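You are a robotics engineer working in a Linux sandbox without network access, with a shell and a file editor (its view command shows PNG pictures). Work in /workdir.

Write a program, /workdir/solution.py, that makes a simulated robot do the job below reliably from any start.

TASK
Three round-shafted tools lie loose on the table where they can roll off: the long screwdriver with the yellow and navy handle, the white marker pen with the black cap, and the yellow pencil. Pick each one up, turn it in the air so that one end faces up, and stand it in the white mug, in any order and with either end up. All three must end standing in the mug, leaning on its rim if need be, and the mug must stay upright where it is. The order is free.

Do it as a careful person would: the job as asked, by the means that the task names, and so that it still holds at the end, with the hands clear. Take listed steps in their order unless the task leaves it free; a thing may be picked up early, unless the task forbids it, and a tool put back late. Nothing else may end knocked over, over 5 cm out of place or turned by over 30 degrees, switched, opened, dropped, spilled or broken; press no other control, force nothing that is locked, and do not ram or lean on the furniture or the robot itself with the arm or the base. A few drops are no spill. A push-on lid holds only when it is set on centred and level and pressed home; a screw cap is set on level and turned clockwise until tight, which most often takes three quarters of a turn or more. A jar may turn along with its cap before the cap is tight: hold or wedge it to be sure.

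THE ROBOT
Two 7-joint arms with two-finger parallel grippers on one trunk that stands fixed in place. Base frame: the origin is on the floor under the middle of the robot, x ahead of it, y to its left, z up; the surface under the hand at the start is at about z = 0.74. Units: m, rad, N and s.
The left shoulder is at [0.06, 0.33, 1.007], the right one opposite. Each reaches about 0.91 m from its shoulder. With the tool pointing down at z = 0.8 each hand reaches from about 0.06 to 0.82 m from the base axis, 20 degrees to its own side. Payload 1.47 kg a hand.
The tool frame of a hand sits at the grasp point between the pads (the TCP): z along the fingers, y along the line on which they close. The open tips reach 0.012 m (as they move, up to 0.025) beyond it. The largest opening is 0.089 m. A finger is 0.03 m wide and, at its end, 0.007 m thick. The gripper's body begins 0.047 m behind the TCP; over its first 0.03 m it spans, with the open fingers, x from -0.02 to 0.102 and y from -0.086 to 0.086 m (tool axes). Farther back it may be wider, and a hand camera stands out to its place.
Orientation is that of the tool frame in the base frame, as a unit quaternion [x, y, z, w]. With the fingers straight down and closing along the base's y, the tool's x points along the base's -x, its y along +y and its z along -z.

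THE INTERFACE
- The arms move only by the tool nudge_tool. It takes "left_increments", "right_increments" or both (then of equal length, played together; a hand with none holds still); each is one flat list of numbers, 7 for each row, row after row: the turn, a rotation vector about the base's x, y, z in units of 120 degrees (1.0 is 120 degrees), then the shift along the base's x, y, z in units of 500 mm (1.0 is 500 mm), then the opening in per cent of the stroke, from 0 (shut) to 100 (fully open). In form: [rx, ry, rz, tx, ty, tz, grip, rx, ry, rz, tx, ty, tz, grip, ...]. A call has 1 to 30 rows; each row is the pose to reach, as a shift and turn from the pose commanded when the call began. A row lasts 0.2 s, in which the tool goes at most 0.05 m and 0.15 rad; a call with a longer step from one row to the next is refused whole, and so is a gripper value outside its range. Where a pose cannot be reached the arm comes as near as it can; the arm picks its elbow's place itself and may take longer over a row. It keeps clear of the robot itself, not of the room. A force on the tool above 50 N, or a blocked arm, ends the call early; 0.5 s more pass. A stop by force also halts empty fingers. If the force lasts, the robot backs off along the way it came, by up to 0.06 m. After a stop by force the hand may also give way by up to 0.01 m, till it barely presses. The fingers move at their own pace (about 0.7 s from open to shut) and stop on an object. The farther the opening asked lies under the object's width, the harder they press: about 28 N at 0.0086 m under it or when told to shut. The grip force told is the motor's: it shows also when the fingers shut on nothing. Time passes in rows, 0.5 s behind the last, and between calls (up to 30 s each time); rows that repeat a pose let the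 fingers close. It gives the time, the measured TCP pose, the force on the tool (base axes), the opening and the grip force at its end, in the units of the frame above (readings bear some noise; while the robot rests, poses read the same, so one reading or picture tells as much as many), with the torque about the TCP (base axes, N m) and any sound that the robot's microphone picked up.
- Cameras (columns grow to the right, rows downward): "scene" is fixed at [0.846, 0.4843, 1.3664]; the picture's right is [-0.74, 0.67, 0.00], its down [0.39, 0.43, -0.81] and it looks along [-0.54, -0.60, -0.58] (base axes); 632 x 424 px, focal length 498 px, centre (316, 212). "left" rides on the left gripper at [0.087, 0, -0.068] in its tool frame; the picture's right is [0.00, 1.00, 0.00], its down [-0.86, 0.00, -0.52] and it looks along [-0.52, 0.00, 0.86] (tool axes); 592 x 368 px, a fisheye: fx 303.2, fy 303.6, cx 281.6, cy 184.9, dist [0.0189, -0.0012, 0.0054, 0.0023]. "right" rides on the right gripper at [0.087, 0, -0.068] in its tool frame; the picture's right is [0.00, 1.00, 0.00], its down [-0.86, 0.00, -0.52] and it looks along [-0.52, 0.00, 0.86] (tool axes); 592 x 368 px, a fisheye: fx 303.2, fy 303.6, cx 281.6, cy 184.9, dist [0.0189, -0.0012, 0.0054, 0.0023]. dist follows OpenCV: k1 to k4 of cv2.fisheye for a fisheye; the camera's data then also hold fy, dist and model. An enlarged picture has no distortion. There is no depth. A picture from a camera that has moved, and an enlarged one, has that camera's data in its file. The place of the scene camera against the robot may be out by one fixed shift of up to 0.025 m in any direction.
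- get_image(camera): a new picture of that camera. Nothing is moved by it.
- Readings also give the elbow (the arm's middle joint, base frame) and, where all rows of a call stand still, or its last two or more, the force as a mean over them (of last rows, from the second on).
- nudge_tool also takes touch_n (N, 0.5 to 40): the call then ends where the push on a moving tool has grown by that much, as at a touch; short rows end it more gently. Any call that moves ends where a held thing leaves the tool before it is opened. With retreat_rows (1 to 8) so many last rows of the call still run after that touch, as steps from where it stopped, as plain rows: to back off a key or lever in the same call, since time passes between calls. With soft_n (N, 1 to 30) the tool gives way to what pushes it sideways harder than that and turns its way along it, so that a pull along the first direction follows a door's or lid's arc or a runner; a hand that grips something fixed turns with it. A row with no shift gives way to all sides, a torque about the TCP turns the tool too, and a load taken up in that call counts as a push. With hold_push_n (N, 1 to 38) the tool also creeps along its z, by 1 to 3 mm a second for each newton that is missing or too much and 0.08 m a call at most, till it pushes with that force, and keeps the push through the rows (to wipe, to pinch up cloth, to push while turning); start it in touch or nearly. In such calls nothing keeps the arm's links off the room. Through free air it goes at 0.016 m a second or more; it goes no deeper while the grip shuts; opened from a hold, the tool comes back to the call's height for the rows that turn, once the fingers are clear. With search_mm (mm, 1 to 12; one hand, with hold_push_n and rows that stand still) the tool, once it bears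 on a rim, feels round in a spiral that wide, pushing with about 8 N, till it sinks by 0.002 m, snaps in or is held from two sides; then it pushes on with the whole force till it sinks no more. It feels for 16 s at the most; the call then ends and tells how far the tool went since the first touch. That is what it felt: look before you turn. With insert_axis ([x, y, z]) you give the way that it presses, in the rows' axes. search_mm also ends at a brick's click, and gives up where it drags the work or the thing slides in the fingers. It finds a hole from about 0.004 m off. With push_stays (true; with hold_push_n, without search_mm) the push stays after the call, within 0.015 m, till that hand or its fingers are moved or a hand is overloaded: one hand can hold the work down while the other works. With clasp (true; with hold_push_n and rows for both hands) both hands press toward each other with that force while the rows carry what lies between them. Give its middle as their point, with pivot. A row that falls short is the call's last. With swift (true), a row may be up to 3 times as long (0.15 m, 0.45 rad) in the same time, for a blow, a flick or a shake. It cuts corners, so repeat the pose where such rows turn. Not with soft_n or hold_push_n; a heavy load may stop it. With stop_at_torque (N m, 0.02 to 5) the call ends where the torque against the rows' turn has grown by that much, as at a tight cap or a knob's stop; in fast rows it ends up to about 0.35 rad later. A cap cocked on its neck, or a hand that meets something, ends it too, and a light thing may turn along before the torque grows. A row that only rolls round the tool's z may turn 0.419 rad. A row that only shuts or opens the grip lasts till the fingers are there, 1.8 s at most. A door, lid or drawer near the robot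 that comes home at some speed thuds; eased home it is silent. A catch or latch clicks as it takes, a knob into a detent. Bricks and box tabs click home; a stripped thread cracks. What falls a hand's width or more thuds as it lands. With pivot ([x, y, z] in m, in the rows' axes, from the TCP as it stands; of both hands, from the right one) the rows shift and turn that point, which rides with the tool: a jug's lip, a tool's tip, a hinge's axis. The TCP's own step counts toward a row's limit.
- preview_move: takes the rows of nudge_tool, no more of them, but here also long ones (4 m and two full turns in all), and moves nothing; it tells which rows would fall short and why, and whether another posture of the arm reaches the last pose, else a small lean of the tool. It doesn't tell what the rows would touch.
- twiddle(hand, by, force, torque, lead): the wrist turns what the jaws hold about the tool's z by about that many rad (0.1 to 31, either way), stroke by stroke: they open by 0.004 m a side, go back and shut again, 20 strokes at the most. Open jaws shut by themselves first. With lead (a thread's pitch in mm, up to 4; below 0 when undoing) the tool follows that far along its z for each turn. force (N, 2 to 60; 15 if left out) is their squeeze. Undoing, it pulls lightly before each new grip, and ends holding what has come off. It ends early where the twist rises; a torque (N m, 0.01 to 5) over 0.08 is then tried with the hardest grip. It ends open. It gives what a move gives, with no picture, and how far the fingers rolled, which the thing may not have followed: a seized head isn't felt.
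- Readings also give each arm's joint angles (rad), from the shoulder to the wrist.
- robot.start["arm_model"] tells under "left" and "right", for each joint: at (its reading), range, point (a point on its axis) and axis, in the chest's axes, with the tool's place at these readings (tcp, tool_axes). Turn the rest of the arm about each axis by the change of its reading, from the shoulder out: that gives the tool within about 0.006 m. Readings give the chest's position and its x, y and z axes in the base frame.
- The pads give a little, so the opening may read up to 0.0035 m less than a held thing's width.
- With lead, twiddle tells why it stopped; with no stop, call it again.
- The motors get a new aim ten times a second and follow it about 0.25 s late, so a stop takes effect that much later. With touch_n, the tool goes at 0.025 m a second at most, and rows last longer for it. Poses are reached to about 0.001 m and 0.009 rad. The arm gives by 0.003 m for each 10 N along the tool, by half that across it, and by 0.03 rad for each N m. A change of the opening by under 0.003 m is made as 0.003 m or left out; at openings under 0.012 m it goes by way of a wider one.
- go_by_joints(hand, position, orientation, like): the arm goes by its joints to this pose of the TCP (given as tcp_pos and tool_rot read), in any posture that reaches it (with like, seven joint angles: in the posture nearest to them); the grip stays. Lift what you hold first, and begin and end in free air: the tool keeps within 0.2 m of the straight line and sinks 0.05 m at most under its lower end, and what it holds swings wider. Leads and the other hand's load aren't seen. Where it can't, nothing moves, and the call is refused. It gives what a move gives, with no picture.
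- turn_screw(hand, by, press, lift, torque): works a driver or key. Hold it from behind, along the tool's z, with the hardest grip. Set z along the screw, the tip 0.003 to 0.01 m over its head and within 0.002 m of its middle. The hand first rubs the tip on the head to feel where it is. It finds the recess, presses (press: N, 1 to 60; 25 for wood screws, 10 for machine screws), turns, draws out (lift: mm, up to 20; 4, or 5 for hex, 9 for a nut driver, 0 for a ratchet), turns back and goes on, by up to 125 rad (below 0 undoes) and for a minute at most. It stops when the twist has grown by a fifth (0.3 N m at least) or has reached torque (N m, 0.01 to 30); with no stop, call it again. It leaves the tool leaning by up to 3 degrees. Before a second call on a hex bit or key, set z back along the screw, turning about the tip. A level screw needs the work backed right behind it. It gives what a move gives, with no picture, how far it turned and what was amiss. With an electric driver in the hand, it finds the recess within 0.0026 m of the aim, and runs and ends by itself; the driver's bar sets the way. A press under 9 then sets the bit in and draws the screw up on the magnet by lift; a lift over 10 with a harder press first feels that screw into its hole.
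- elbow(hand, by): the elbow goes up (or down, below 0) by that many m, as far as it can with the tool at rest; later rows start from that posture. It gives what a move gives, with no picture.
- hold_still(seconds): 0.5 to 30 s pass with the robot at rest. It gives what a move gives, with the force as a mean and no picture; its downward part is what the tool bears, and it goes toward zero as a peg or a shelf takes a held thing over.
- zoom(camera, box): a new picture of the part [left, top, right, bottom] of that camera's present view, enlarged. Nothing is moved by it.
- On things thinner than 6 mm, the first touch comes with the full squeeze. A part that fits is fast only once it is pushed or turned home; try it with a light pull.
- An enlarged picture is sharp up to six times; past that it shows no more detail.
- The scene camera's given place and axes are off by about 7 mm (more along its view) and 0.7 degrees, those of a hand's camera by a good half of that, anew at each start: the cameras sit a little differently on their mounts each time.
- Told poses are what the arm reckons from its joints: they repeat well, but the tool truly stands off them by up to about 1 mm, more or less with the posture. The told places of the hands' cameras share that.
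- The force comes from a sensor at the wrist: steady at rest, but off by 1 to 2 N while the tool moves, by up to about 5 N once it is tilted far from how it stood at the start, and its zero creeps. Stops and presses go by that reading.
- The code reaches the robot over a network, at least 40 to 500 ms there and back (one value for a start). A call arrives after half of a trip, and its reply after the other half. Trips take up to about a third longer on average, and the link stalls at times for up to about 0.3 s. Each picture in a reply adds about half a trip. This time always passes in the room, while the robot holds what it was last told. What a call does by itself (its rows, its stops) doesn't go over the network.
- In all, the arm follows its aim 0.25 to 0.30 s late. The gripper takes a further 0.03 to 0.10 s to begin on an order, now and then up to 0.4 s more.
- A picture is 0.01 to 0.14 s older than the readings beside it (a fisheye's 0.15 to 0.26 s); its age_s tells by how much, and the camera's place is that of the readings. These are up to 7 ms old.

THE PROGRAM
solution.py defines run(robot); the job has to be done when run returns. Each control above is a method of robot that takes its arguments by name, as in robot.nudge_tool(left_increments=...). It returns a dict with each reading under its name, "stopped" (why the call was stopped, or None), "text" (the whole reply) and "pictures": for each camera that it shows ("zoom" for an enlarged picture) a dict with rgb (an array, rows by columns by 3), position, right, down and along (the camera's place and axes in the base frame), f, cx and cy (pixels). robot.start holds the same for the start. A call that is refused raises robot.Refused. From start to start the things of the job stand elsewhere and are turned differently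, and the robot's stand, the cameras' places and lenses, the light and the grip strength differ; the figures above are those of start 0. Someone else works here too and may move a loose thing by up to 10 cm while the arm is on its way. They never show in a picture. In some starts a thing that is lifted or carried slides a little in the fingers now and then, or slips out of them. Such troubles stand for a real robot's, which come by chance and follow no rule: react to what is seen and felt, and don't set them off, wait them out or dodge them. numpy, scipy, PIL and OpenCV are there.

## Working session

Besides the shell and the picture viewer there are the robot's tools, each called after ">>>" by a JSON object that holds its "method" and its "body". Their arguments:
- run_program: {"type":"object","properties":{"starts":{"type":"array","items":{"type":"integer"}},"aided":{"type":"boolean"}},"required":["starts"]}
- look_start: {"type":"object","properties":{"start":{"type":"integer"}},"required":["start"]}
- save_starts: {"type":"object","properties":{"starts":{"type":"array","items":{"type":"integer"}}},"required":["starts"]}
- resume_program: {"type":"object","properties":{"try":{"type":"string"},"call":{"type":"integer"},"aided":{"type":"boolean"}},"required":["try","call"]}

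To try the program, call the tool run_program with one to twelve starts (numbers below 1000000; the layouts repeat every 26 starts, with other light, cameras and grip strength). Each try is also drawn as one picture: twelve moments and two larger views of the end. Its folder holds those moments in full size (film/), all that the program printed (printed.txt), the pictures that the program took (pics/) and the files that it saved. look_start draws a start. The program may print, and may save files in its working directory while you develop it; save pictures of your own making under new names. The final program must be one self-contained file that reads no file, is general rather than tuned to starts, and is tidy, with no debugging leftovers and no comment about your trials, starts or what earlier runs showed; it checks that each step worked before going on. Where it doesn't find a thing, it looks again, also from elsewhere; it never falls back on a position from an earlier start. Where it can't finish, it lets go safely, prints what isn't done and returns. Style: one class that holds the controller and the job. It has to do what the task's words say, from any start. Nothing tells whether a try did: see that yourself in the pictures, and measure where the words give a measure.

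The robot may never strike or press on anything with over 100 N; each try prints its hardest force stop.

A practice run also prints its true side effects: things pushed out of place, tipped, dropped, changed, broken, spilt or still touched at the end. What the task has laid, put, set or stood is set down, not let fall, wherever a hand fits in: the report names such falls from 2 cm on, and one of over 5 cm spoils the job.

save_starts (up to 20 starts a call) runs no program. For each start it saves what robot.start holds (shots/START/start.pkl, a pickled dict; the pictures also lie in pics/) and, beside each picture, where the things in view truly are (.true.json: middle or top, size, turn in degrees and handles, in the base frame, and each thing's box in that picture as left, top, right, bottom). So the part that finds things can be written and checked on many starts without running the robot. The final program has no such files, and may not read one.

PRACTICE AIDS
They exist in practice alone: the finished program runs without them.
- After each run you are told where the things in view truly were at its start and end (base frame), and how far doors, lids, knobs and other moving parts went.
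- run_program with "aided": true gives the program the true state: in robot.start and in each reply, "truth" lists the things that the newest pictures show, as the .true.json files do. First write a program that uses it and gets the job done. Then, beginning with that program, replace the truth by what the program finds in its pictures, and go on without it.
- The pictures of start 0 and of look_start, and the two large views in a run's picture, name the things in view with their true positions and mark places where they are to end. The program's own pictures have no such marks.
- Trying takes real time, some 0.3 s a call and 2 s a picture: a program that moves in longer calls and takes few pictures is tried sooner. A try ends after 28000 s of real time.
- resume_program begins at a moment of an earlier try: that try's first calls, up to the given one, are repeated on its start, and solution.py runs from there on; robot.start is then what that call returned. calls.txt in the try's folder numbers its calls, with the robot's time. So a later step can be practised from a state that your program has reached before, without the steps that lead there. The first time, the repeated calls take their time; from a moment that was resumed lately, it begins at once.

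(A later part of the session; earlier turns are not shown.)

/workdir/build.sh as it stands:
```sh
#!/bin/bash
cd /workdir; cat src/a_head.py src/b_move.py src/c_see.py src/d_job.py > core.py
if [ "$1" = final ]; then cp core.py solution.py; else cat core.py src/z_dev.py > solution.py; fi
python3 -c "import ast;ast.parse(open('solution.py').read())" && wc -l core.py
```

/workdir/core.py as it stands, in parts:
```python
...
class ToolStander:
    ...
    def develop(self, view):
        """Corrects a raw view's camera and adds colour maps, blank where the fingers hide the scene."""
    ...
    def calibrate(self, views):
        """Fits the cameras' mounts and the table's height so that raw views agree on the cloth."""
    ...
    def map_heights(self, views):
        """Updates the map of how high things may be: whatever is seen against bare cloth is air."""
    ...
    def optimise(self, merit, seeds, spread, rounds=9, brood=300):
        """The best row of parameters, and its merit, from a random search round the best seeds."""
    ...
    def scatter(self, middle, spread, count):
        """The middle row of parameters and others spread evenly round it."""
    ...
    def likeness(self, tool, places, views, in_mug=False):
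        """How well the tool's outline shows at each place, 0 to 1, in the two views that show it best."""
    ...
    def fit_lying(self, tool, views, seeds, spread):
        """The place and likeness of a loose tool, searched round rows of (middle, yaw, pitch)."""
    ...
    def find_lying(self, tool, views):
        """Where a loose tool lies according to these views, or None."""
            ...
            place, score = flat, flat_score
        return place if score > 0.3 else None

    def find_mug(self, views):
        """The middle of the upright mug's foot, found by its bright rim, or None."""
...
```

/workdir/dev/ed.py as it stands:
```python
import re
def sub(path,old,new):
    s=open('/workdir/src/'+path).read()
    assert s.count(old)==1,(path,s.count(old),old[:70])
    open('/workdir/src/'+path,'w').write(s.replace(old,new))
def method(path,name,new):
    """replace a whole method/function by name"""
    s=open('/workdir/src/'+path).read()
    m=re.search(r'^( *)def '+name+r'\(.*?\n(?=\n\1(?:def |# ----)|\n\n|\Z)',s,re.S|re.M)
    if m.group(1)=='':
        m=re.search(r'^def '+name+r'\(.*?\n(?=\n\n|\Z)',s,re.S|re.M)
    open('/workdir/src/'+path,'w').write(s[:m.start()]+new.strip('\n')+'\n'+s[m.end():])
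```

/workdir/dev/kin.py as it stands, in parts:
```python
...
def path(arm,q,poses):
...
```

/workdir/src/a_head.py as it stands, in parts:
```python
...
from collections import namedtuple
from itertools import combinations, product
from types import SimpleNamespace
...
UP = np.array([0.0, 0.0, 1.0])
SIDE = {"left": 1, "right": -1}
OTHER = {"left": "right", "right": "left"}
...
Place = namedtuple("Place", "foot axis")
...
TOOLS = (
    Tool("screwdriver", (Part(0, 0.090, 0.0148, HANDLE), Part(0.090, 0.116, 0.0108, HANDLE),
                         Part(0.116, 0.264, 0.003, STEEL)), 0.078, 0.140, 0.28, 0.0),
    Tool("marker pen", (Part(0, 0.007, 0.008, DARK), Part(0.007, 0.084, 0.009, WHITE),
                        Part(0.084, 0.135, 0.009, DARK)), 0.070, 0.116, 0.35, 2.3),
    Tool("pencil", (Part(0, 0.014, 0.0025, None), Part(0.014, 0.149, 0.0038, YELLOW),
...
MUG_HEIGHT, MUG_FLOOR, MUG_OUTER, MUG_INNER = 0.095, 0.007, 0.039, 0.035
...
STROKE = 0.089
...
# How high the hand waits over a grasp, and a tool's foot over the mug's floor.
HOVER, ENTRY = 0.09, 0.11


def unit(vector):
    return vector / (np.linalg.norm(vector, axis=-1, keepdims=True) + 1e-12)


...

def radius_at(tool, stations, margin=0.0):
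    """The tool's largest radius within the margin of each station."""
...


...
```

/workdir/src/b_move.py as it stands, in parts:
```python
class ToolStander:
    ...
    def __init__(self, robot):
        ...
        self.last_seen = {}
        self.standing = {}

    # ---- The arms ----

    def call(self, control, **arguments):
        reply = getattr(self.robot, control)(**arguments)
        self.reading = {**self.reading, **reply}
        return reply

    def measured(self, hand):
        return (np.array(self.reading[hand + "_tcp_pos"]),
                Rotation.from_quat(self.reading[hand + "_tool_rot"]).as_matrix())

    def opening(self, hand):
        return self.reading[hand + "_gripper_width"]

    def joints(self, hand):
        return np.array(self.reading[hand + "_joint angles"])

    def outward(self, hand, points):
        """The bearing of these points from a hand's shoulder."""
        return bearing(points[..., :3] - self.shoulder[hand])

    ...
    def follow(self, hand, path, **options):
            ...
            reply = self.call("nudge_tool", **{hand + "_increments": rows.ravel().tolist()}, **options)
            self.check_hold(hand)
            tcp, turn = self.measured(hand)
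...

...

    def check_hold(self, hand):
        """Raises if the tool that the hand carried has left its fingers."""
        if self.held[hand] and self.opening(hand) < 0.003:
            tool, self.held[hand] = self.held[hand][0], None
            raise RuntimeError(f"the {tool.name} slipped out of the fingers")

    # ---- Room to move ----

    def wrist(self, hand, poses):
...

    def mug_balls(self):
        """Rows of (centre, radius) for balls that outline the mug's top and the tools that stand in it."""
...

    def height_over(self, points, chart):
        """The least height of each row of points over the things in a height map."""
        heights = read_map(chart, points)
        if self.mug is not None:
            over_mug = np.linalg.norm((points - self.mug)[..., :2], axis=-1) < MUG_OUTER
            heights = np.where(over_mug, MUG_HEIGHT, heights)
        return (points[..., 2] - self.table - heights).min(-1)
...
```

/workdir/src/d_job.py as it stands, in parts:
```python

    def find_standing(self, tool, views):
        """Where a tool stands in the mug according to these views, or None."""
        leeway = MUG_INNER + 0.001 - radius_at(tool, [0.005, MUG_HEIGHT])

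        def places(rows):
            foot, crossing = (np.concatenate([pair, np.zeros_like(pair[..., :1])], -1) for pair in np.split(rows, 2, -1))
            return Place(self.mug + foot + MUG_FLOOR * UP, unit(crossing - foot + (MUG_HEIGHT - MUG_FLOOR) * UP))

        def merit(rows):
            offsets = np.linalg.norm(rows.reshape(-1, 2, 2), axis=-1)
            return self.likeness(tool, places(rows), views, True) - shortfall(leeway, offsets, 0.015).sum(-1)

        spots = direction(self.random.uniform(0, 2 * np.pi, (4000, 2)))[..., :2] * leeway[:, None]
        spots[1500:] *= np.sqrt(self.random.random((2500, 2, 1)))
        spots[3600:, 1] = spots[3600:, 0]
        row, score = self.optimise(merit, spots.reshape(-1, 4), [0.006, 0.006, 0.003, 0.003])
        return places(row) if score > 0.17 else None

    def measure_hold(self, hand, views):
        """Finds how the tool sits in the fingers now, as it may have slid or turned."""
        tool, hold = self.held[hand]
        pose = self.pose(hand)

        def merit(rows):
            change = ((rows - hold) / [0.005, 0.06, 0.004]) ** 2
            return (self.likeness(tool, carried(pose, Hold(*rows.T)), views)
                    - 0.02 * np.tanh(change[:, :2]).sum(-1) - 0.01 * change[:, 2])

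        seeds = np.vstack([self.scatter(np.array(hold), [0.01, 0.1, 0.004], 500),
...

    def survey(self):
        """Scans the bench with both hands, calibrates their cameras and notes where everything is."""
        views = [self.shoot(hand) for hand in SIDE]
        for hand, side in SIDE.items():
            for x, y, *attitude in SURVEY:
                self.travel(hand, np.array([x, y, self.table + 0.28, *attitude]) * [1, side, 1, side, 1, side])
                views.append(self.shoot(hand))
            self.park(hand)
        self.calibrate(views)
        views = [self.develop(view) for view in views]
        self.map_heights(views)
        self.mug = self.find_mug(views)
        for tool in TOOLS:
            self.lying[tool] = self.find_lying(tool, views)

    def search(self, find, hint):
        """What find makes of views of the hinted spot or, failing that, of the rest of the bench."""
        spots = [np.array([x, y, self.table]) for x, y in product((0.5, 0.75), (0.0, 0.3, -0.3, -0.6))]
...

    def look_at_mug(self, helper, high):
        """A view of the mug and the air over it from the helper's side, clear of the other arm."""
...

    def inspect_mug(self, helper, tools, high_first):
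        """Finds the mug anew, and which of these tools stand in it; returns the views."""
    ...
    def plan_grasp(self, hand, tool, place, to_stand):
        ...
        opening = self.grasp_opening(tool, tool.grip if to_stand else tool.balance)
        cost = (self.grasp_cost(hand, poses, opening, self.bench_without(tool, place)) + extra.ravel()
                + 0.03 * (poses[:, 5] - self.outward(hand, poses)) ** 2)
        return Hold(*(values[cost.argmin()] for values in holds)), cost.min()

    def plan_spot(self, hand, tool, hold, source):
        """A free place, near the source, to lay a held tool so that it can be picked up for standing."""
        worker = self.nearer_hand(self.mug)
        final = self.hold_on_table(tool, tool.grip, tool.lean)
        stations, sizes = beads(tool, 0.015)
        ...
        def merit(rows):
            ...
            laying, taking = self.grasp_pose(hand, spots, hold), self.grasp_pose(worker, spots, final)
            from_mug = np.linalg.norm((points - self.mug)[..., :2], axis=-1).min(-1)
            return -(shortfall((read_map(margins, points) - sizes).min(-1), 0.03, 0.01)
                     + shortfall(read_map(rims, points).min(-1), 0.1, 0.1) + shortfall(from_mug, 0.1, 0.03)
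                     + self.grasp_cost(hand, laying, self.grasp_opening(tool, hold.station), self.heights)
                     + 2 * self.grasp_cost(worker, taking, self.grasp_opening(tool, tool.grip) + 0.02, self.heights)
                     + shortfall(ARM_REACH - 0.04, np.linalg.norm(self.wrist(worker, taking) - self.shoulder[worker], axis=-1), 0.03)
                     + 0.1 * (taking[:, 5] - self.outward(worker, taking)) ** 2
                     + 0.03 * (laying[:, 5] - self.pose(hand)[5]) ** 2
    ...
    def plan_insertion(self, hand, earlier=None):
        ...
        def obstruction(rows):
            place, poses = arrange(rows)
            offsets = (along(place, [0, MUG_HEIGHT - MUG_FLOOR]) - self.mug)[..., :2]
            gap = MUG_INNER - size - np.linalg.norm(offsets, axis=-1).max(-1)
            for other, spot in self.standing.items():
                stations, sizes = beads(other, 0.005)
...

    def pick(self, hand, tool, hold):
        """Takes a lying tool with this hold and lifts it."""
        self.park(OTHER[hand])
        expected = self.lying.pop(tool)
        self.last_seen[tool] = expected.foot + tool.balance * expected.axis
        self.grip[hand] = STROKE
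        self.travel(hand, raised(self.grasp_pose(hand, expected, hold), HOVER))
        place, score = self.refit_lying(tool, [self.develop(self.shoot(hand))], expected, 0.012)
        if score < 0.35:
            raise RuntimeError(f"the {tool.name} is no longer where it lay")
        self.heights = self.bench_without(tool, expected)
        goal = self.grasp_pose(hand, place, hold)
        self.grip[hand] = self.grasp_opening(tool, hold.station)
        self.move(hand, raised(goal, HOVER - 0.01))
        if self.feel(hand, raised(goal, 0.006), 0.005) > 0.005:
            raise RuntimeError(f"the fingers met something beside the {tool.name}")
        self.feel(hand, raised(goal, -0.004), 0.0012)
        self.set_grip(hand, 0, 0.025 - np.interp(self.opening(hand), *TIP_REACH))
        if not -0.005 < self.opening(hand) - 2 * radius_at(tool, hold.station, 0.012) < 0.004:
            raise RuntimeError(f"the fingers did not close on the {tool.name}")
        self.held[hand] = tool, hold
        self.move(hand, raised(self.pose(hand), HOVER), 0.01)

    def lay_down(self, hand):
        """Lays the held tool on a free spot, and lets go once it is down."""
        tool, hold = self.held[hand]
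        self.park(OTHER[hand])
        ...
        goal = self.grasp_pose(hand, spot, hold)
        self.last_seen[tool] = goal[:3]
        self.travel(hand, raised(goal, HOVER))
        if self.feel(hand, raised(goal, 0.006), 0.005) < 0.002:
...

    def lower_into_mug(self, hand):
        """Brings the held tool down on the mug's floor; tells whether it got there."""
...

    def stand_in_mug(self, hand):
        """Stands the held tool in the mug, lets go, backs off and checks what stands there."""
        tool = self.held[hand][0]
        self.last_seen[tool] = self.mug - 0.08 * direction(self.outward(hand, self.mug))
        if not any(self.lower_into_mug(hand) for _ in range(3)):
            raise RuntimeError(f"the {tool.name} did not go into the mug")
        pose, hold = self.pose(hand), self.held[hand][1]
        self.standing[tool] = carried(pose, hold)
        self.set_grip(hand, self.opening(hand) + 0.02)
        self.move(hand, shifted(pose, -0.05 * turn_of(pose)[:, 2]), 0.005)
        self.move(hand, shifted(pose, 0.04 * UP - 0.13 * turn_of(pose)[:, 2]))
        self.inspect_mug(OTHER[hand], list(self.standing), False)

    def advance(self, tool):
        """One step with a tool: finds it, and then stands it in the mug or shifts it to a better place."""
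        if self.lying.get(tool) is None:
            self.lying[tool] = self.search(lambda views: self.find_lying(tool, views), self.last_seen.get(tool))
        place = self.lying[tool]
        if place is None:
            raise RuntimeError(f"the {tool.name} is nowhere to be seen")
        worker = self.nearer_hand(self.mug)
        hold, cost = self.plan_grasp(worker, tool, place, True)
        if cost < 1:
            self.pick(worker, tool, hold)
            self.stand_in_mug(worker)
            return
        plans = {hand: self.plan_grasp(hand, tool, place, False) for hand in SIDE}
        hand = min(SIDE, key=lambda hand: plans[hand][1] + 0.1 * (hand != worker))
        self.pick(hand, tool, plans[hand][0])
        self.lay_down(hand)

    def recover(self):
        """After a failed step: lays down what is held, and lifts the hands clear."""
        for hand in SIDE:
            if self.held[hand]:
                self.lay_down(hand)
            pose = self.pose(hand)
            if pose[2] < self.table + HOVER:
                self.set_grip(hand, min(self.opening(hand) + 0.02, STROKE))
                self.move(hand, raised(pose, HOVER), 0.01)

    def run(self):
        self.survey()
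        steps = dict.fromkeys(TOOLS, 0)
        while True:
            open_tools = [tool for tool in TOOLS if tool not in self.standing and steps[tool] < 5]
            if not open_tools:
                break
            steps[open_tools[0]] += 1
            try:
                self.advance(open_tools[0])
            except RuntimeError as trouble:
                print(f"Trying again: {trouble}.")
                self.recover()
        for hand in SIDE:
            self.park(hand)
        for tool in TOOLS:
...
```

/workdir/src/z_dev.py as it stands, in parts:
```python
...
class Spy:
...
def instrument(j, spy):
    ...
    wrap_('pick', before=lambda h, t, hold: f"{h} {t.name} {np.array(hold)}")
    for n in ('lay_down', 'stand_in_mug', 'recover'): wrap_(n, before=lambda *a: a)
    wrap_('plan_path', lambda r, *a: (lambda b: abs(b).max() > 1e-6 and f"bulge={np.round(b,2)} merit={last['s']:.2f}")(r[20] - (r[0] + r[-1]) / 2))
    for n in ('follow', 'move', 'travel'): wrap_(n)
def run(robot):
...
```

View /workdir/dev/o.png

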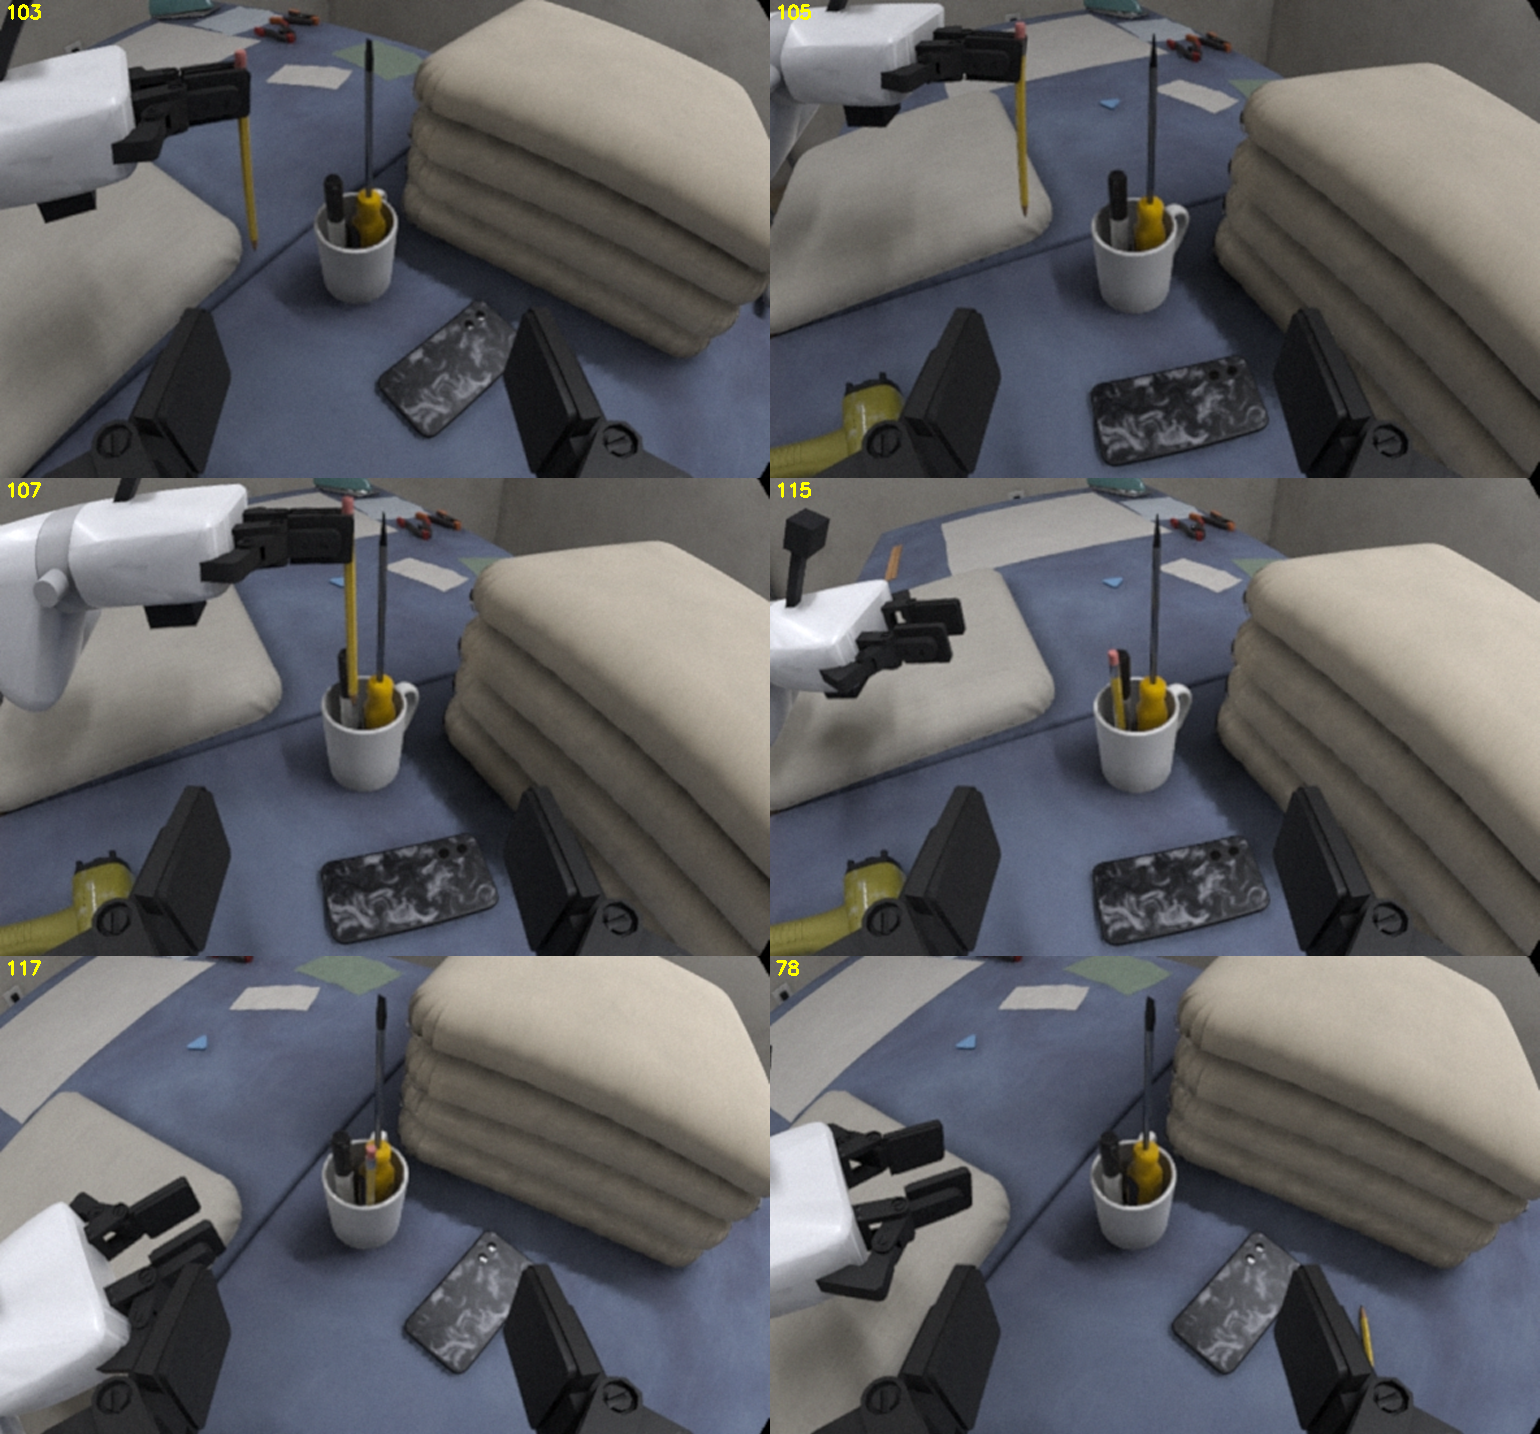

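```bash
cd /workdir; cat > /tmp/e1.py <<'EOF'
import sys; sys.path.insert(0,'/workdir/dev')
from ed import *
method('b_move.py','call','''
    def call(self, control, **arguments):
        try:
            reply = getattr(self.robot, control)(**arguments)
        except self.robot.Refused as refusal:
            raise RuntimeError(f"{control} was refused ({refusal})") from refusal
        self.reading = {**self.reading, **reply}
        return reply

    def attempt(self, step, *arguments):
        """Runs a step and tells whether it worked."""
        try:
            step(*arguments)
        except RuntimeError as trouble:
            print(f"A step failed: {trouble}.")
            return False
        return True
''')
sub('b_move.py','''        self.standing = {}
''','''        self.standing = {}
        self.snags = []
        self.steps = dict.fromkeys(TOOLS, 0)
''')
method('b_move.py','check_hold','''
    def check_hold(self, hand):
        """Raises if the tool that the hand carried has left its fingers."""
        if self.held[hand] and self.opening(hand) < 0.003:
            (tool, hold), self.held[hand] = self.held[hand], None
            self.last_seen[tool] = along(carried(self.pose(hand), hold), [tool.balance])[0]
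            raise RuntimeError(f"the {tool.name} slipped out of the fingers")
''')
method('c_see.py','refit_lying','''
    def refit_lying(self, tool, views, place, reach, slide=0.0):
        """The same round a known place, from which it may also have slid lengthwise; keeps its height."""
        middle = np.r_[middle_of(tool, place), bearing(place.axis), np.arcsin(place.axis[2])]
        spread = np.array([reach, reach, 0, 8 * reach, 0])
        seeds = self.scatter(middle, spread, 2000)
        seeds[1000:, :2] += self.random.uniform(-slide, slide, (len(seeds) - 1000, 1)) * place.axis[:2]
        return self.fit_lying(tool, views, seeds, spread / 4)
''')
sub('a_head.py','''def radius_at(''','''def middle_of(tool, place):
    return place.foot + place.axis * length_of(tool) / 2


def radius_at(''')
sub('c_see.py','''        return place if score > 0.3 else None
''','''        return place if score > 0.3 and self.from_mug(along(place, beads(tool)[0])).min() > MUG_INNER else None
''')
sub('b_move.py','''    def mug_balls(self):''','''    def from_mug(self, points):
        """How far these points are from the mug's axis."""
        if self.mug is None:
            return np.full(points.shape[:-1], np.inf)
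        return np.linalg.norm(points[..., :2] - self.mug[:2], axis=-1)

    def mug_balls(self):''')
method('b_move.py','height_over','''
    def height_over(self, points, chart):
        """The least height of each row of points over the mug and the things in a height map."""
        heights = np.where(self.from_mug(points) < MUG_OUTER, MUG_HEIGHT, read_map(chart, points))
        return (points[..., 2] - self.table - heights).min(-1)
''')
sub('d_job.py','''            from_mug = np.linalg.norm((points - self.mug)[..., :2], axis=-1).min(-1)
''','''            stretch = np.linalg.norm(self.wrist(worker, taking) - self.shoulder[worker], axis=-1)
''')
sub('d_job.py','''0.1, 0.1) + shortfall(from_mug, 0.1, 0.03)
''','''0.1, 0.1)
                     + shortfall(self.from_mug(points).min(-1), 0.1, 0.03)
''')
sub('d_job.py','''                     + shortfall(ARM_REACH - 0.04, np.linalg.norm(self.wrist(worker, taking) - self.shoulder[worker], axis=-1), 0.03)
''','''                     + shortfall(ARM_REACH - 0.04, stretch, 0.03)
''')
sub('d_job.py','''            offsets = (along(place, [0, MUG_HEIGHT - MUG_FLOOR]) - self.mug)[..., :2]
            gap = MUG_INNER - size - np.linalg.norm(offsets, axis=-1).max(-1)
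''','''            gap = MUG_INNER - size - self.from_mug(along(place, [0, MUG_HEIGHT - MUG_FLOOR])).max(-1)
''')
method('d_job.py','find_standing','''
    def find_standing(self, tool, views):
        """Where a tool stands in the mug according to these views, or None.

        Rows of (foot, crossing of the rim's plane) are searched; the place where the tool
        was left counts a little more than the others.
        """
        leeway = MUG_INNER + 0.001 - radius_at(tool, [0.005, MUG_HEIGHT])
        rise = MUG_HEIGHT - MUG_FLOOR
        left_at = np.ones(4)
        if tool in self.standing:
            left_at = (along(self.standing[tool], [0, rise]) - self.mug)[:, :2].ravel()

        def places(rows):
            foot = np.insert(rows[..., :2], 2, MUG_FLOOR, -1)
            return Place(self.mug + foot, unit(np.insert(rows[..., 2:], 2, MUG_HEIGHT, -1) - foot))

        def merit(rows):
            offsets = np.linalg.norm(rows.reshape(-1, 2, 2), axis=-1)
            return (self.likeness(tool, places(rows), views, True) - shortfall(leeway, offsets, 0.015).sum(-1)
                    + 0.05 / (1 + (((rows - left_at) / 0.006) ** 2).sum(-1)))

        spots = direction(self.random.uniform(0, 2 * np.pi, (4000, 2)))[..., :2] * leeway[:, None]
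        spots[1500:] *= np.sqrt(self.random.random((2500, 2, 1)))
        spots[3600:, 1] = spots[3600:, 0]
        row, score = self.optimise(merit, np.vstack([left_at, spots.reshape(-1, 4)]), [0.006, 0.006, 0.003, 0.003])
        return places(row) if score > 0.17 else None
''')
method('d_job.py','survey','''
    def survey(self):
        """Scans the bench with both hands, calibrates their cameras and notes where everything is."""
        views = [self.shoot(hand) for hand in SIDE]
        for hand, side in SIDE.items():
            for x, y, *attitude in SURVEY:
                pose = np.array([x, y, self.table + 0.28, *attitude]) * [1, side, 1, side, 1, side]
                self.attempt(self.travel, hand, pose)
                views.append(self.shoot(hand))
            self.attempt(self.park, hand)
        self.calibrate(views)
        views = [self.develop(view) for view in views]
        self.map_heights(views)
        self.mug = self.find_mug(views)
        for tool in TOOLS:
            self.lying[tool] = self.find_lying(tool, views)
''')
method('d_job.py','search','''
    def search(self, find, hint=None):
        """Yields what find makes of views of the hinted spot, and then of the rest of the bench."""
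        spots = [np.array([x, y, self.table]) for x, y in product((0.48, 0.75), (0.0, 0.3, -0.3, -0.6))]
        if hint is not None:
            spots = [hint] + sorted(spots, key=lambda spot: np.linalg.norm(spot - hint))
        for spot in spots:
            yield find(self.look_down(self.nearer_hand(spot), spot))
''')
method('d_job.py','look_at_mug','''
    def look_at_mug(self, helper, high, swing):
        """A view of the mug and the air over it from the helper's side, clear of the other arm."""
        target = self.mug + 0.14 * UP
        heading = self.outward(OTHER[helper], target) - SIDE[helper] * (0.9 if high else 1.5) + swing
        return self.look(helper, target, heading, *((0.21, 0.26) if high else (0.27, 0.21)))
''')
method('d_job.py','inspect_mug','''
    def inspect_mug(self, tools, swing=0.0):
        """Finds the mug anew, and which of these tools stand in it; returns the views.

        The working hand is in front of the mug; if it is empty, its camera is used as well.
        """
        worker = self.worker
        for turn in SWINGS:
            order = (True, False) if self.held[worker] else (False, True)
            views = [self.look_at_mug(OTHER[worker], high, swing + turn) for high in order]
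            if not self.held[worker]:
                views.append(self.develop(self.shoot(worker)))
            found = self.find_mug(views)
            if found is None:
                continue
            moved, self.mug = found - self.mug, found
            if np.linalg.norm(moved) > 0.008:
                self.standing = {tool: Place(foot + moved, axis) for tool, (foot, axis) in self.standing.items()}
            if np.linalg.norm(moved) < 0.03:
                places = {tool: self.find_standing(tool, views) for tool in tools}
                self.standing = {tool: place for tool, place in places.items() if place is not None}
                return views
        raise RuntimeError("the mug can't be made out")

    def locate(self, tool):
        """Looks for a tool where it was last, then in the mug, then all over the bench."""
        for count, place in enumerate(self.search(partial(self.find_lying, tool), self.last_seen.get(tool))):
            self.lying[tool] = place
            if place is not None:
                return
            if count == 0 and tool in self.last_seen:
                self.park(OTHER[self.worker])
                self.look(self.worker, self.mug + 0.14 * UP, self.outward(self.worker, self.mug), 0.28, 0.2)
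                self.inspect_mug([*self.standing, tool], SWINGS[1])
                if tool in self.standing:
                    return
        self.steps[tool] += MAX_STEPS // 2
        raise RuntimeError(f"the {tool.name} is nowhere to be seen")
''')
sub('a_head.py','''from itertools import''','''from functools import partial
from itertools import''')
sub('a_head.py','''HOVER, ENTRY = 0.09, 0.11
''','''HOVER, ENTRY = 0.09, 0.11
# How far round the mug the camera goes for a first, a second and a third look.
SWINGS = (0.0, 0.3, -0.2)
# The most steps that are spent on one tool.
MAX_STEPS = 10
''')
sub('d_job.py','''    def survey(self):''','''    @property
    def worker(self):
        """The hand that stands the tools in the mug."""
        return self.nearer_hand(self.mug)

    def survey(self):''')
sub('d_job.py','''        worker = self.nearer_hand(self.mug)
        final =''','''        worker = self.worker
        final =''')
sub('d_job.py','''        cost = (self.grasp_cost(hand, poses, opening, self.bench_without(tool, place)) + extra.ravel()
                + 0.03 * (poses[:, 5] - self.outward(hand, poses)) ** 2)
''','''        cost = (self.grasp_cost(hand, poses, opening, self.bench_without(tool, place)) + extra.ravel()
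                + 0.03 * (poses[:, 5] - self.outward(hand, poses)) ** 2)
        for snag in self.snags:
            cost += 0.7 * ramp(np.linalg.norm(poses[:, :2] - snag[:2], axis=-1), 0.03, 0.01)
''')
method('d_job.py','pick','''
    def pick(self, hand, tool, hold):
        """Takes a lying tool with this hold and lifts it."""
        self.park(OTHER[hand])
        expected = self.lying.pop(tool)
        self.last_seen[tool] = middle_of(tool, expected)
        self.grip[hand] = STROKE
        self.travel(hand, raised(self.grasp_pose(hand, expected, hold), HOVER))
        place, score = self.refit_lying(tool, [self.develop(self.shoot(hand))], expected, 0.015, 0.1)
        if score < 0.35 or np.linalg.norm(middle_of(tool, place) - self.last_seen[tool]) > 0.018:
            raise RuntimeError(f"the {tool.name} is no longer where it lay")
        goal = self.grasp_pose(hand, place, hold)
        self.grip[hand] = self.grasp_opening(tool, hold.station)
        self.move(hand, raised(goal, HOVER - 0.01))
        self.snags.append(goal)
        if self.feel(hand, raised(goal, 0.006), 0.005) > 0.005:
            raise RuntimeError(f"the fingers met something beside the {tool.name}")
        self.feel(hand, raised(goal, -0.004), 0.0012)
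        self.set_grip(hand, 0, 0.025 - np.interp(self.opening(hand), *TIP_REACH))
        if not -0.005 < self.opening(hand) - 2 * radius_at(tool, hold.station, 0.012) < 0.004:
            raise RuntimeError(f"the fingers did not close on the {tool.name}")
        self.snags.pop()
        self.held[hand] = tool, hold
        self.heights = self.bench_without(tool, expected)
        self.move(hand, raised(self.pose(hand), HOVER), 0.01)
''')
sub('d_job.py','''        self.last_seen[tool] = goal[:3]
''','''        self.last_seen[tool] = middle_of(tool, spot)
''')
method('d_job.py','lower_into_mug','''
    def lower_into_mug(self, hand, swing):
        """Brings the held tool down on the mug's floor; tells whether it got there."""
        self.travel(hand, self.plan_waiting_pose(hand))
        self.measure_hold(hand, self.inspect_mug(list(self.standing), swing))
        row, goal, axis = self.plan_insertion(hand)
        self.travel(hand, shifted(goal, ENTRY * axis))
        view = self.develop(self.shoot(OTHER[hand]))
        mug = self.find_mug([view])
        if mug is None or self.from_mug(mug) > 0.007:
            return False
        self.measure_hold(hand, [view])
        row, goal, axis = self.plan_insertion(hand, row)
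        self.travel(hand, shifted(goal, ENTRY * axis))
        if self.feel(hand, shifted(goal, 0.008 * axis), 0.005) > 0.004:
            self.move(hand, shifted(goal, ENTRY * axis), 0.01)
            return False
        self.feel(hand, shifted(goal, -0.018 * axis), 0.0012)
        return True

    def back_off(self, hand):
        """Draws an empty hand back from what stands in the mug."""
        pose = self.pose(hand)
        self.move(hand, shifted(pose, -0.05 * turn_of(pose)[:, 2]), 0.005)
        self.move(hand, shifted(pose, 0.04 * UP - 0.13 * turn_of(pose)[:, 2]))
''')
method('d_job.py','stand_in_mug','''
    def stand_in_mug(self, hand):
        """Stands the held tool in the mug, lets go, backs off and checks what stands there."""
        tool = self.held[hand][0]
        if not any(self.lower_into_mug(hand, swing) for swing in SWINGS):
            raise RuntimeError(f"the {tool.name} did not go into the mug")
        self.standing[tool] = carried(self.pose(hand), self.held[hand][1])
        self.last_seen[tool] = self.mug - 0.08 * direction(self.outward(hand, self.mug))
        self.set_grip(hand, self.opening(hand) + 0.02)
        self.back_off(hand)
        self.inspect_mug(list(self.standing))
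''')
method('d_job.py','advance','''
    def advance(self, tool):
        """One step with a tool: finds it, and then stands it in the mug or shifts it to a better place."""
        self.recover()
        if self.mug is None:
            self.mug = next((mug for mug in self.search(self.find_mug) if mug is not None), None)
        if self.mug is None:
            self.steps = dict.fromkeys(TOOLS, MAX_STEPS)
            raise RuntimeError("the mug is nowhere to be seen")
        if self.lying.get(tool) is None:
            self.locate(tool)
        if tool in self.standing:
            return
        hold, cost = self.plan_grasp(self.worker, tool, self.lying[tool], True)
        if cost < max(1, self.steps[tool] / 2):
            self.pick(self.worker, tool, hold)
            self.stand_in_mug(self.worker)
            return
        plans = {hand: self.plan_grasp(hand, tool, self.lying[tool], False) for hand in SIDE}
        hand = min(SIDE, key=lambda hand: plans[hand][1] + 0.1 * (hand != self.worker))
        self.pick(hand, tool, plans[hand][0])
        self.lay_down(hand)
''')
method('d_job.py','recover','''
    def recover(self):
        """Clears up after a failed step: lays down what is held, and takes the hands into free air."""
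        for hand in SIDE:
            pose = self.pose(hand)
            if self.held[hand]:
                rise = self.table + MUG_FLOOR + ENTRY - carried(pose, self.held[hand][1]).foot[2]
                self.move(hand, raised(pose, max(rise, 0)), 0.01)
                self.lay_down(hand)
            elif pose[2] < self.table + HOVER - 0.01 and turn_of(pose)[2, 2] < -0.7:
                self.set_grip(hand, min(self.opening(hand) + 0.02, STROKE))
                self.move(hand, raised(pose, HOVER), 0.01)
            elif self.from_mug(pose) < 0.08 and pose[2] < self.table + 0.3:
                self.back_off(hand)

    def let_go(self, hand):
        """As a last resort, lowers a held tool straight down until it rests, and opens the hand."""
        pose = self.pose(hand)
        self.feel(hand, raised(pose, self.table - pose[2]), 0.005)
        self.set_grip(hand, self.opening(hand) + 0.02)
        self.move(hand, pose, 0.01)
''')
method('d_job.py','run','''
    def run(self):
        self.attempt(self.survey)
        while open_tools := [tool for tool in TOOLS if tool not in self.standing and self.steps[tool] < MAX_STEPS]:
            self.steps[open_tools[0]] += 1
            self.attempt(self.advance, open_tools[0])
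        self.attempt(self.recover)
        for hand in SIDE:
            if self.held[hand]:
                self.attempt(self.let_go, hand)
            self.attempt(self.park, hand)
        for tool in TOOLS:
            if tool not in self.standing:
                print(f"Not done: the {tool.name} does not stand in the mug.")
''')
sub('z_dev.py',"for n in ('lay_down', 'stand_in_mug', 'recover')","for n in ('lay_down', 'stand_in_mug', 'locate', 'inspect_mug_')[:3]")
sub('z_dev.py',"for n in ('follow', 'move', 'travel'): wrap_(n)","for n in ('follow', 'move', 'travel', 'advance', 'call'): wrap_(n)")
EOF
python3 /tmp/e1.py && ./build.sh; python3 --version; tail -30 core.py; python3 -m pyflakes core.py 2>&1 | head
```

```text
1215 core.py
Python 3.13.15
            elif pose[2] < self.table + HOVER - 0.01 and turn_of(pose)[2, 2] < -0.7:
                self.set_grip(hand, min(self.opening(hand) + 0.02, STROKE))
                self.move(hand, raised(pose, HOVER), 0.01)
            elif self.from_mug(pose) < 0.08 and pose[2] < self.table + 0.3:
                self.back_off(hand)

    def let_go(self, hand):
        """As a last resort, lowers a held tool straight down until it rests, and opens the hand."""
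        pose = self.pose(hand)
        self.feel(hand, raised(pose, self.table - pose[2]), 0.005)
        self.set_grip(hand, self.opening(hand) + 0.02)
        self.move(hand, pose, 0.01)

    def run(self):
        self.attempt(self.survey)
        while open_tools := [tool for tool in TOOLS if tool not in self.standing and self.steps[tool] < MAX_STEPS]:
            self.steps[open_tools[0]] += 1
            self.attempt(self.advance, open_tools[0])
        self.attempt(self.recover)
        for hand in SIDE:
            if self.held[hand]:
                self.attempt(self.let_go, hand)
            self.attempt(self.park, hand)
        for tool in TOOLS:
            if tool not in self.standing:
                print(f"Not done: the {tool.name} does not stand in the mug.")


def run(robot):
    ToolStander(robot).run()
python3.13: No module named pyflakes
```

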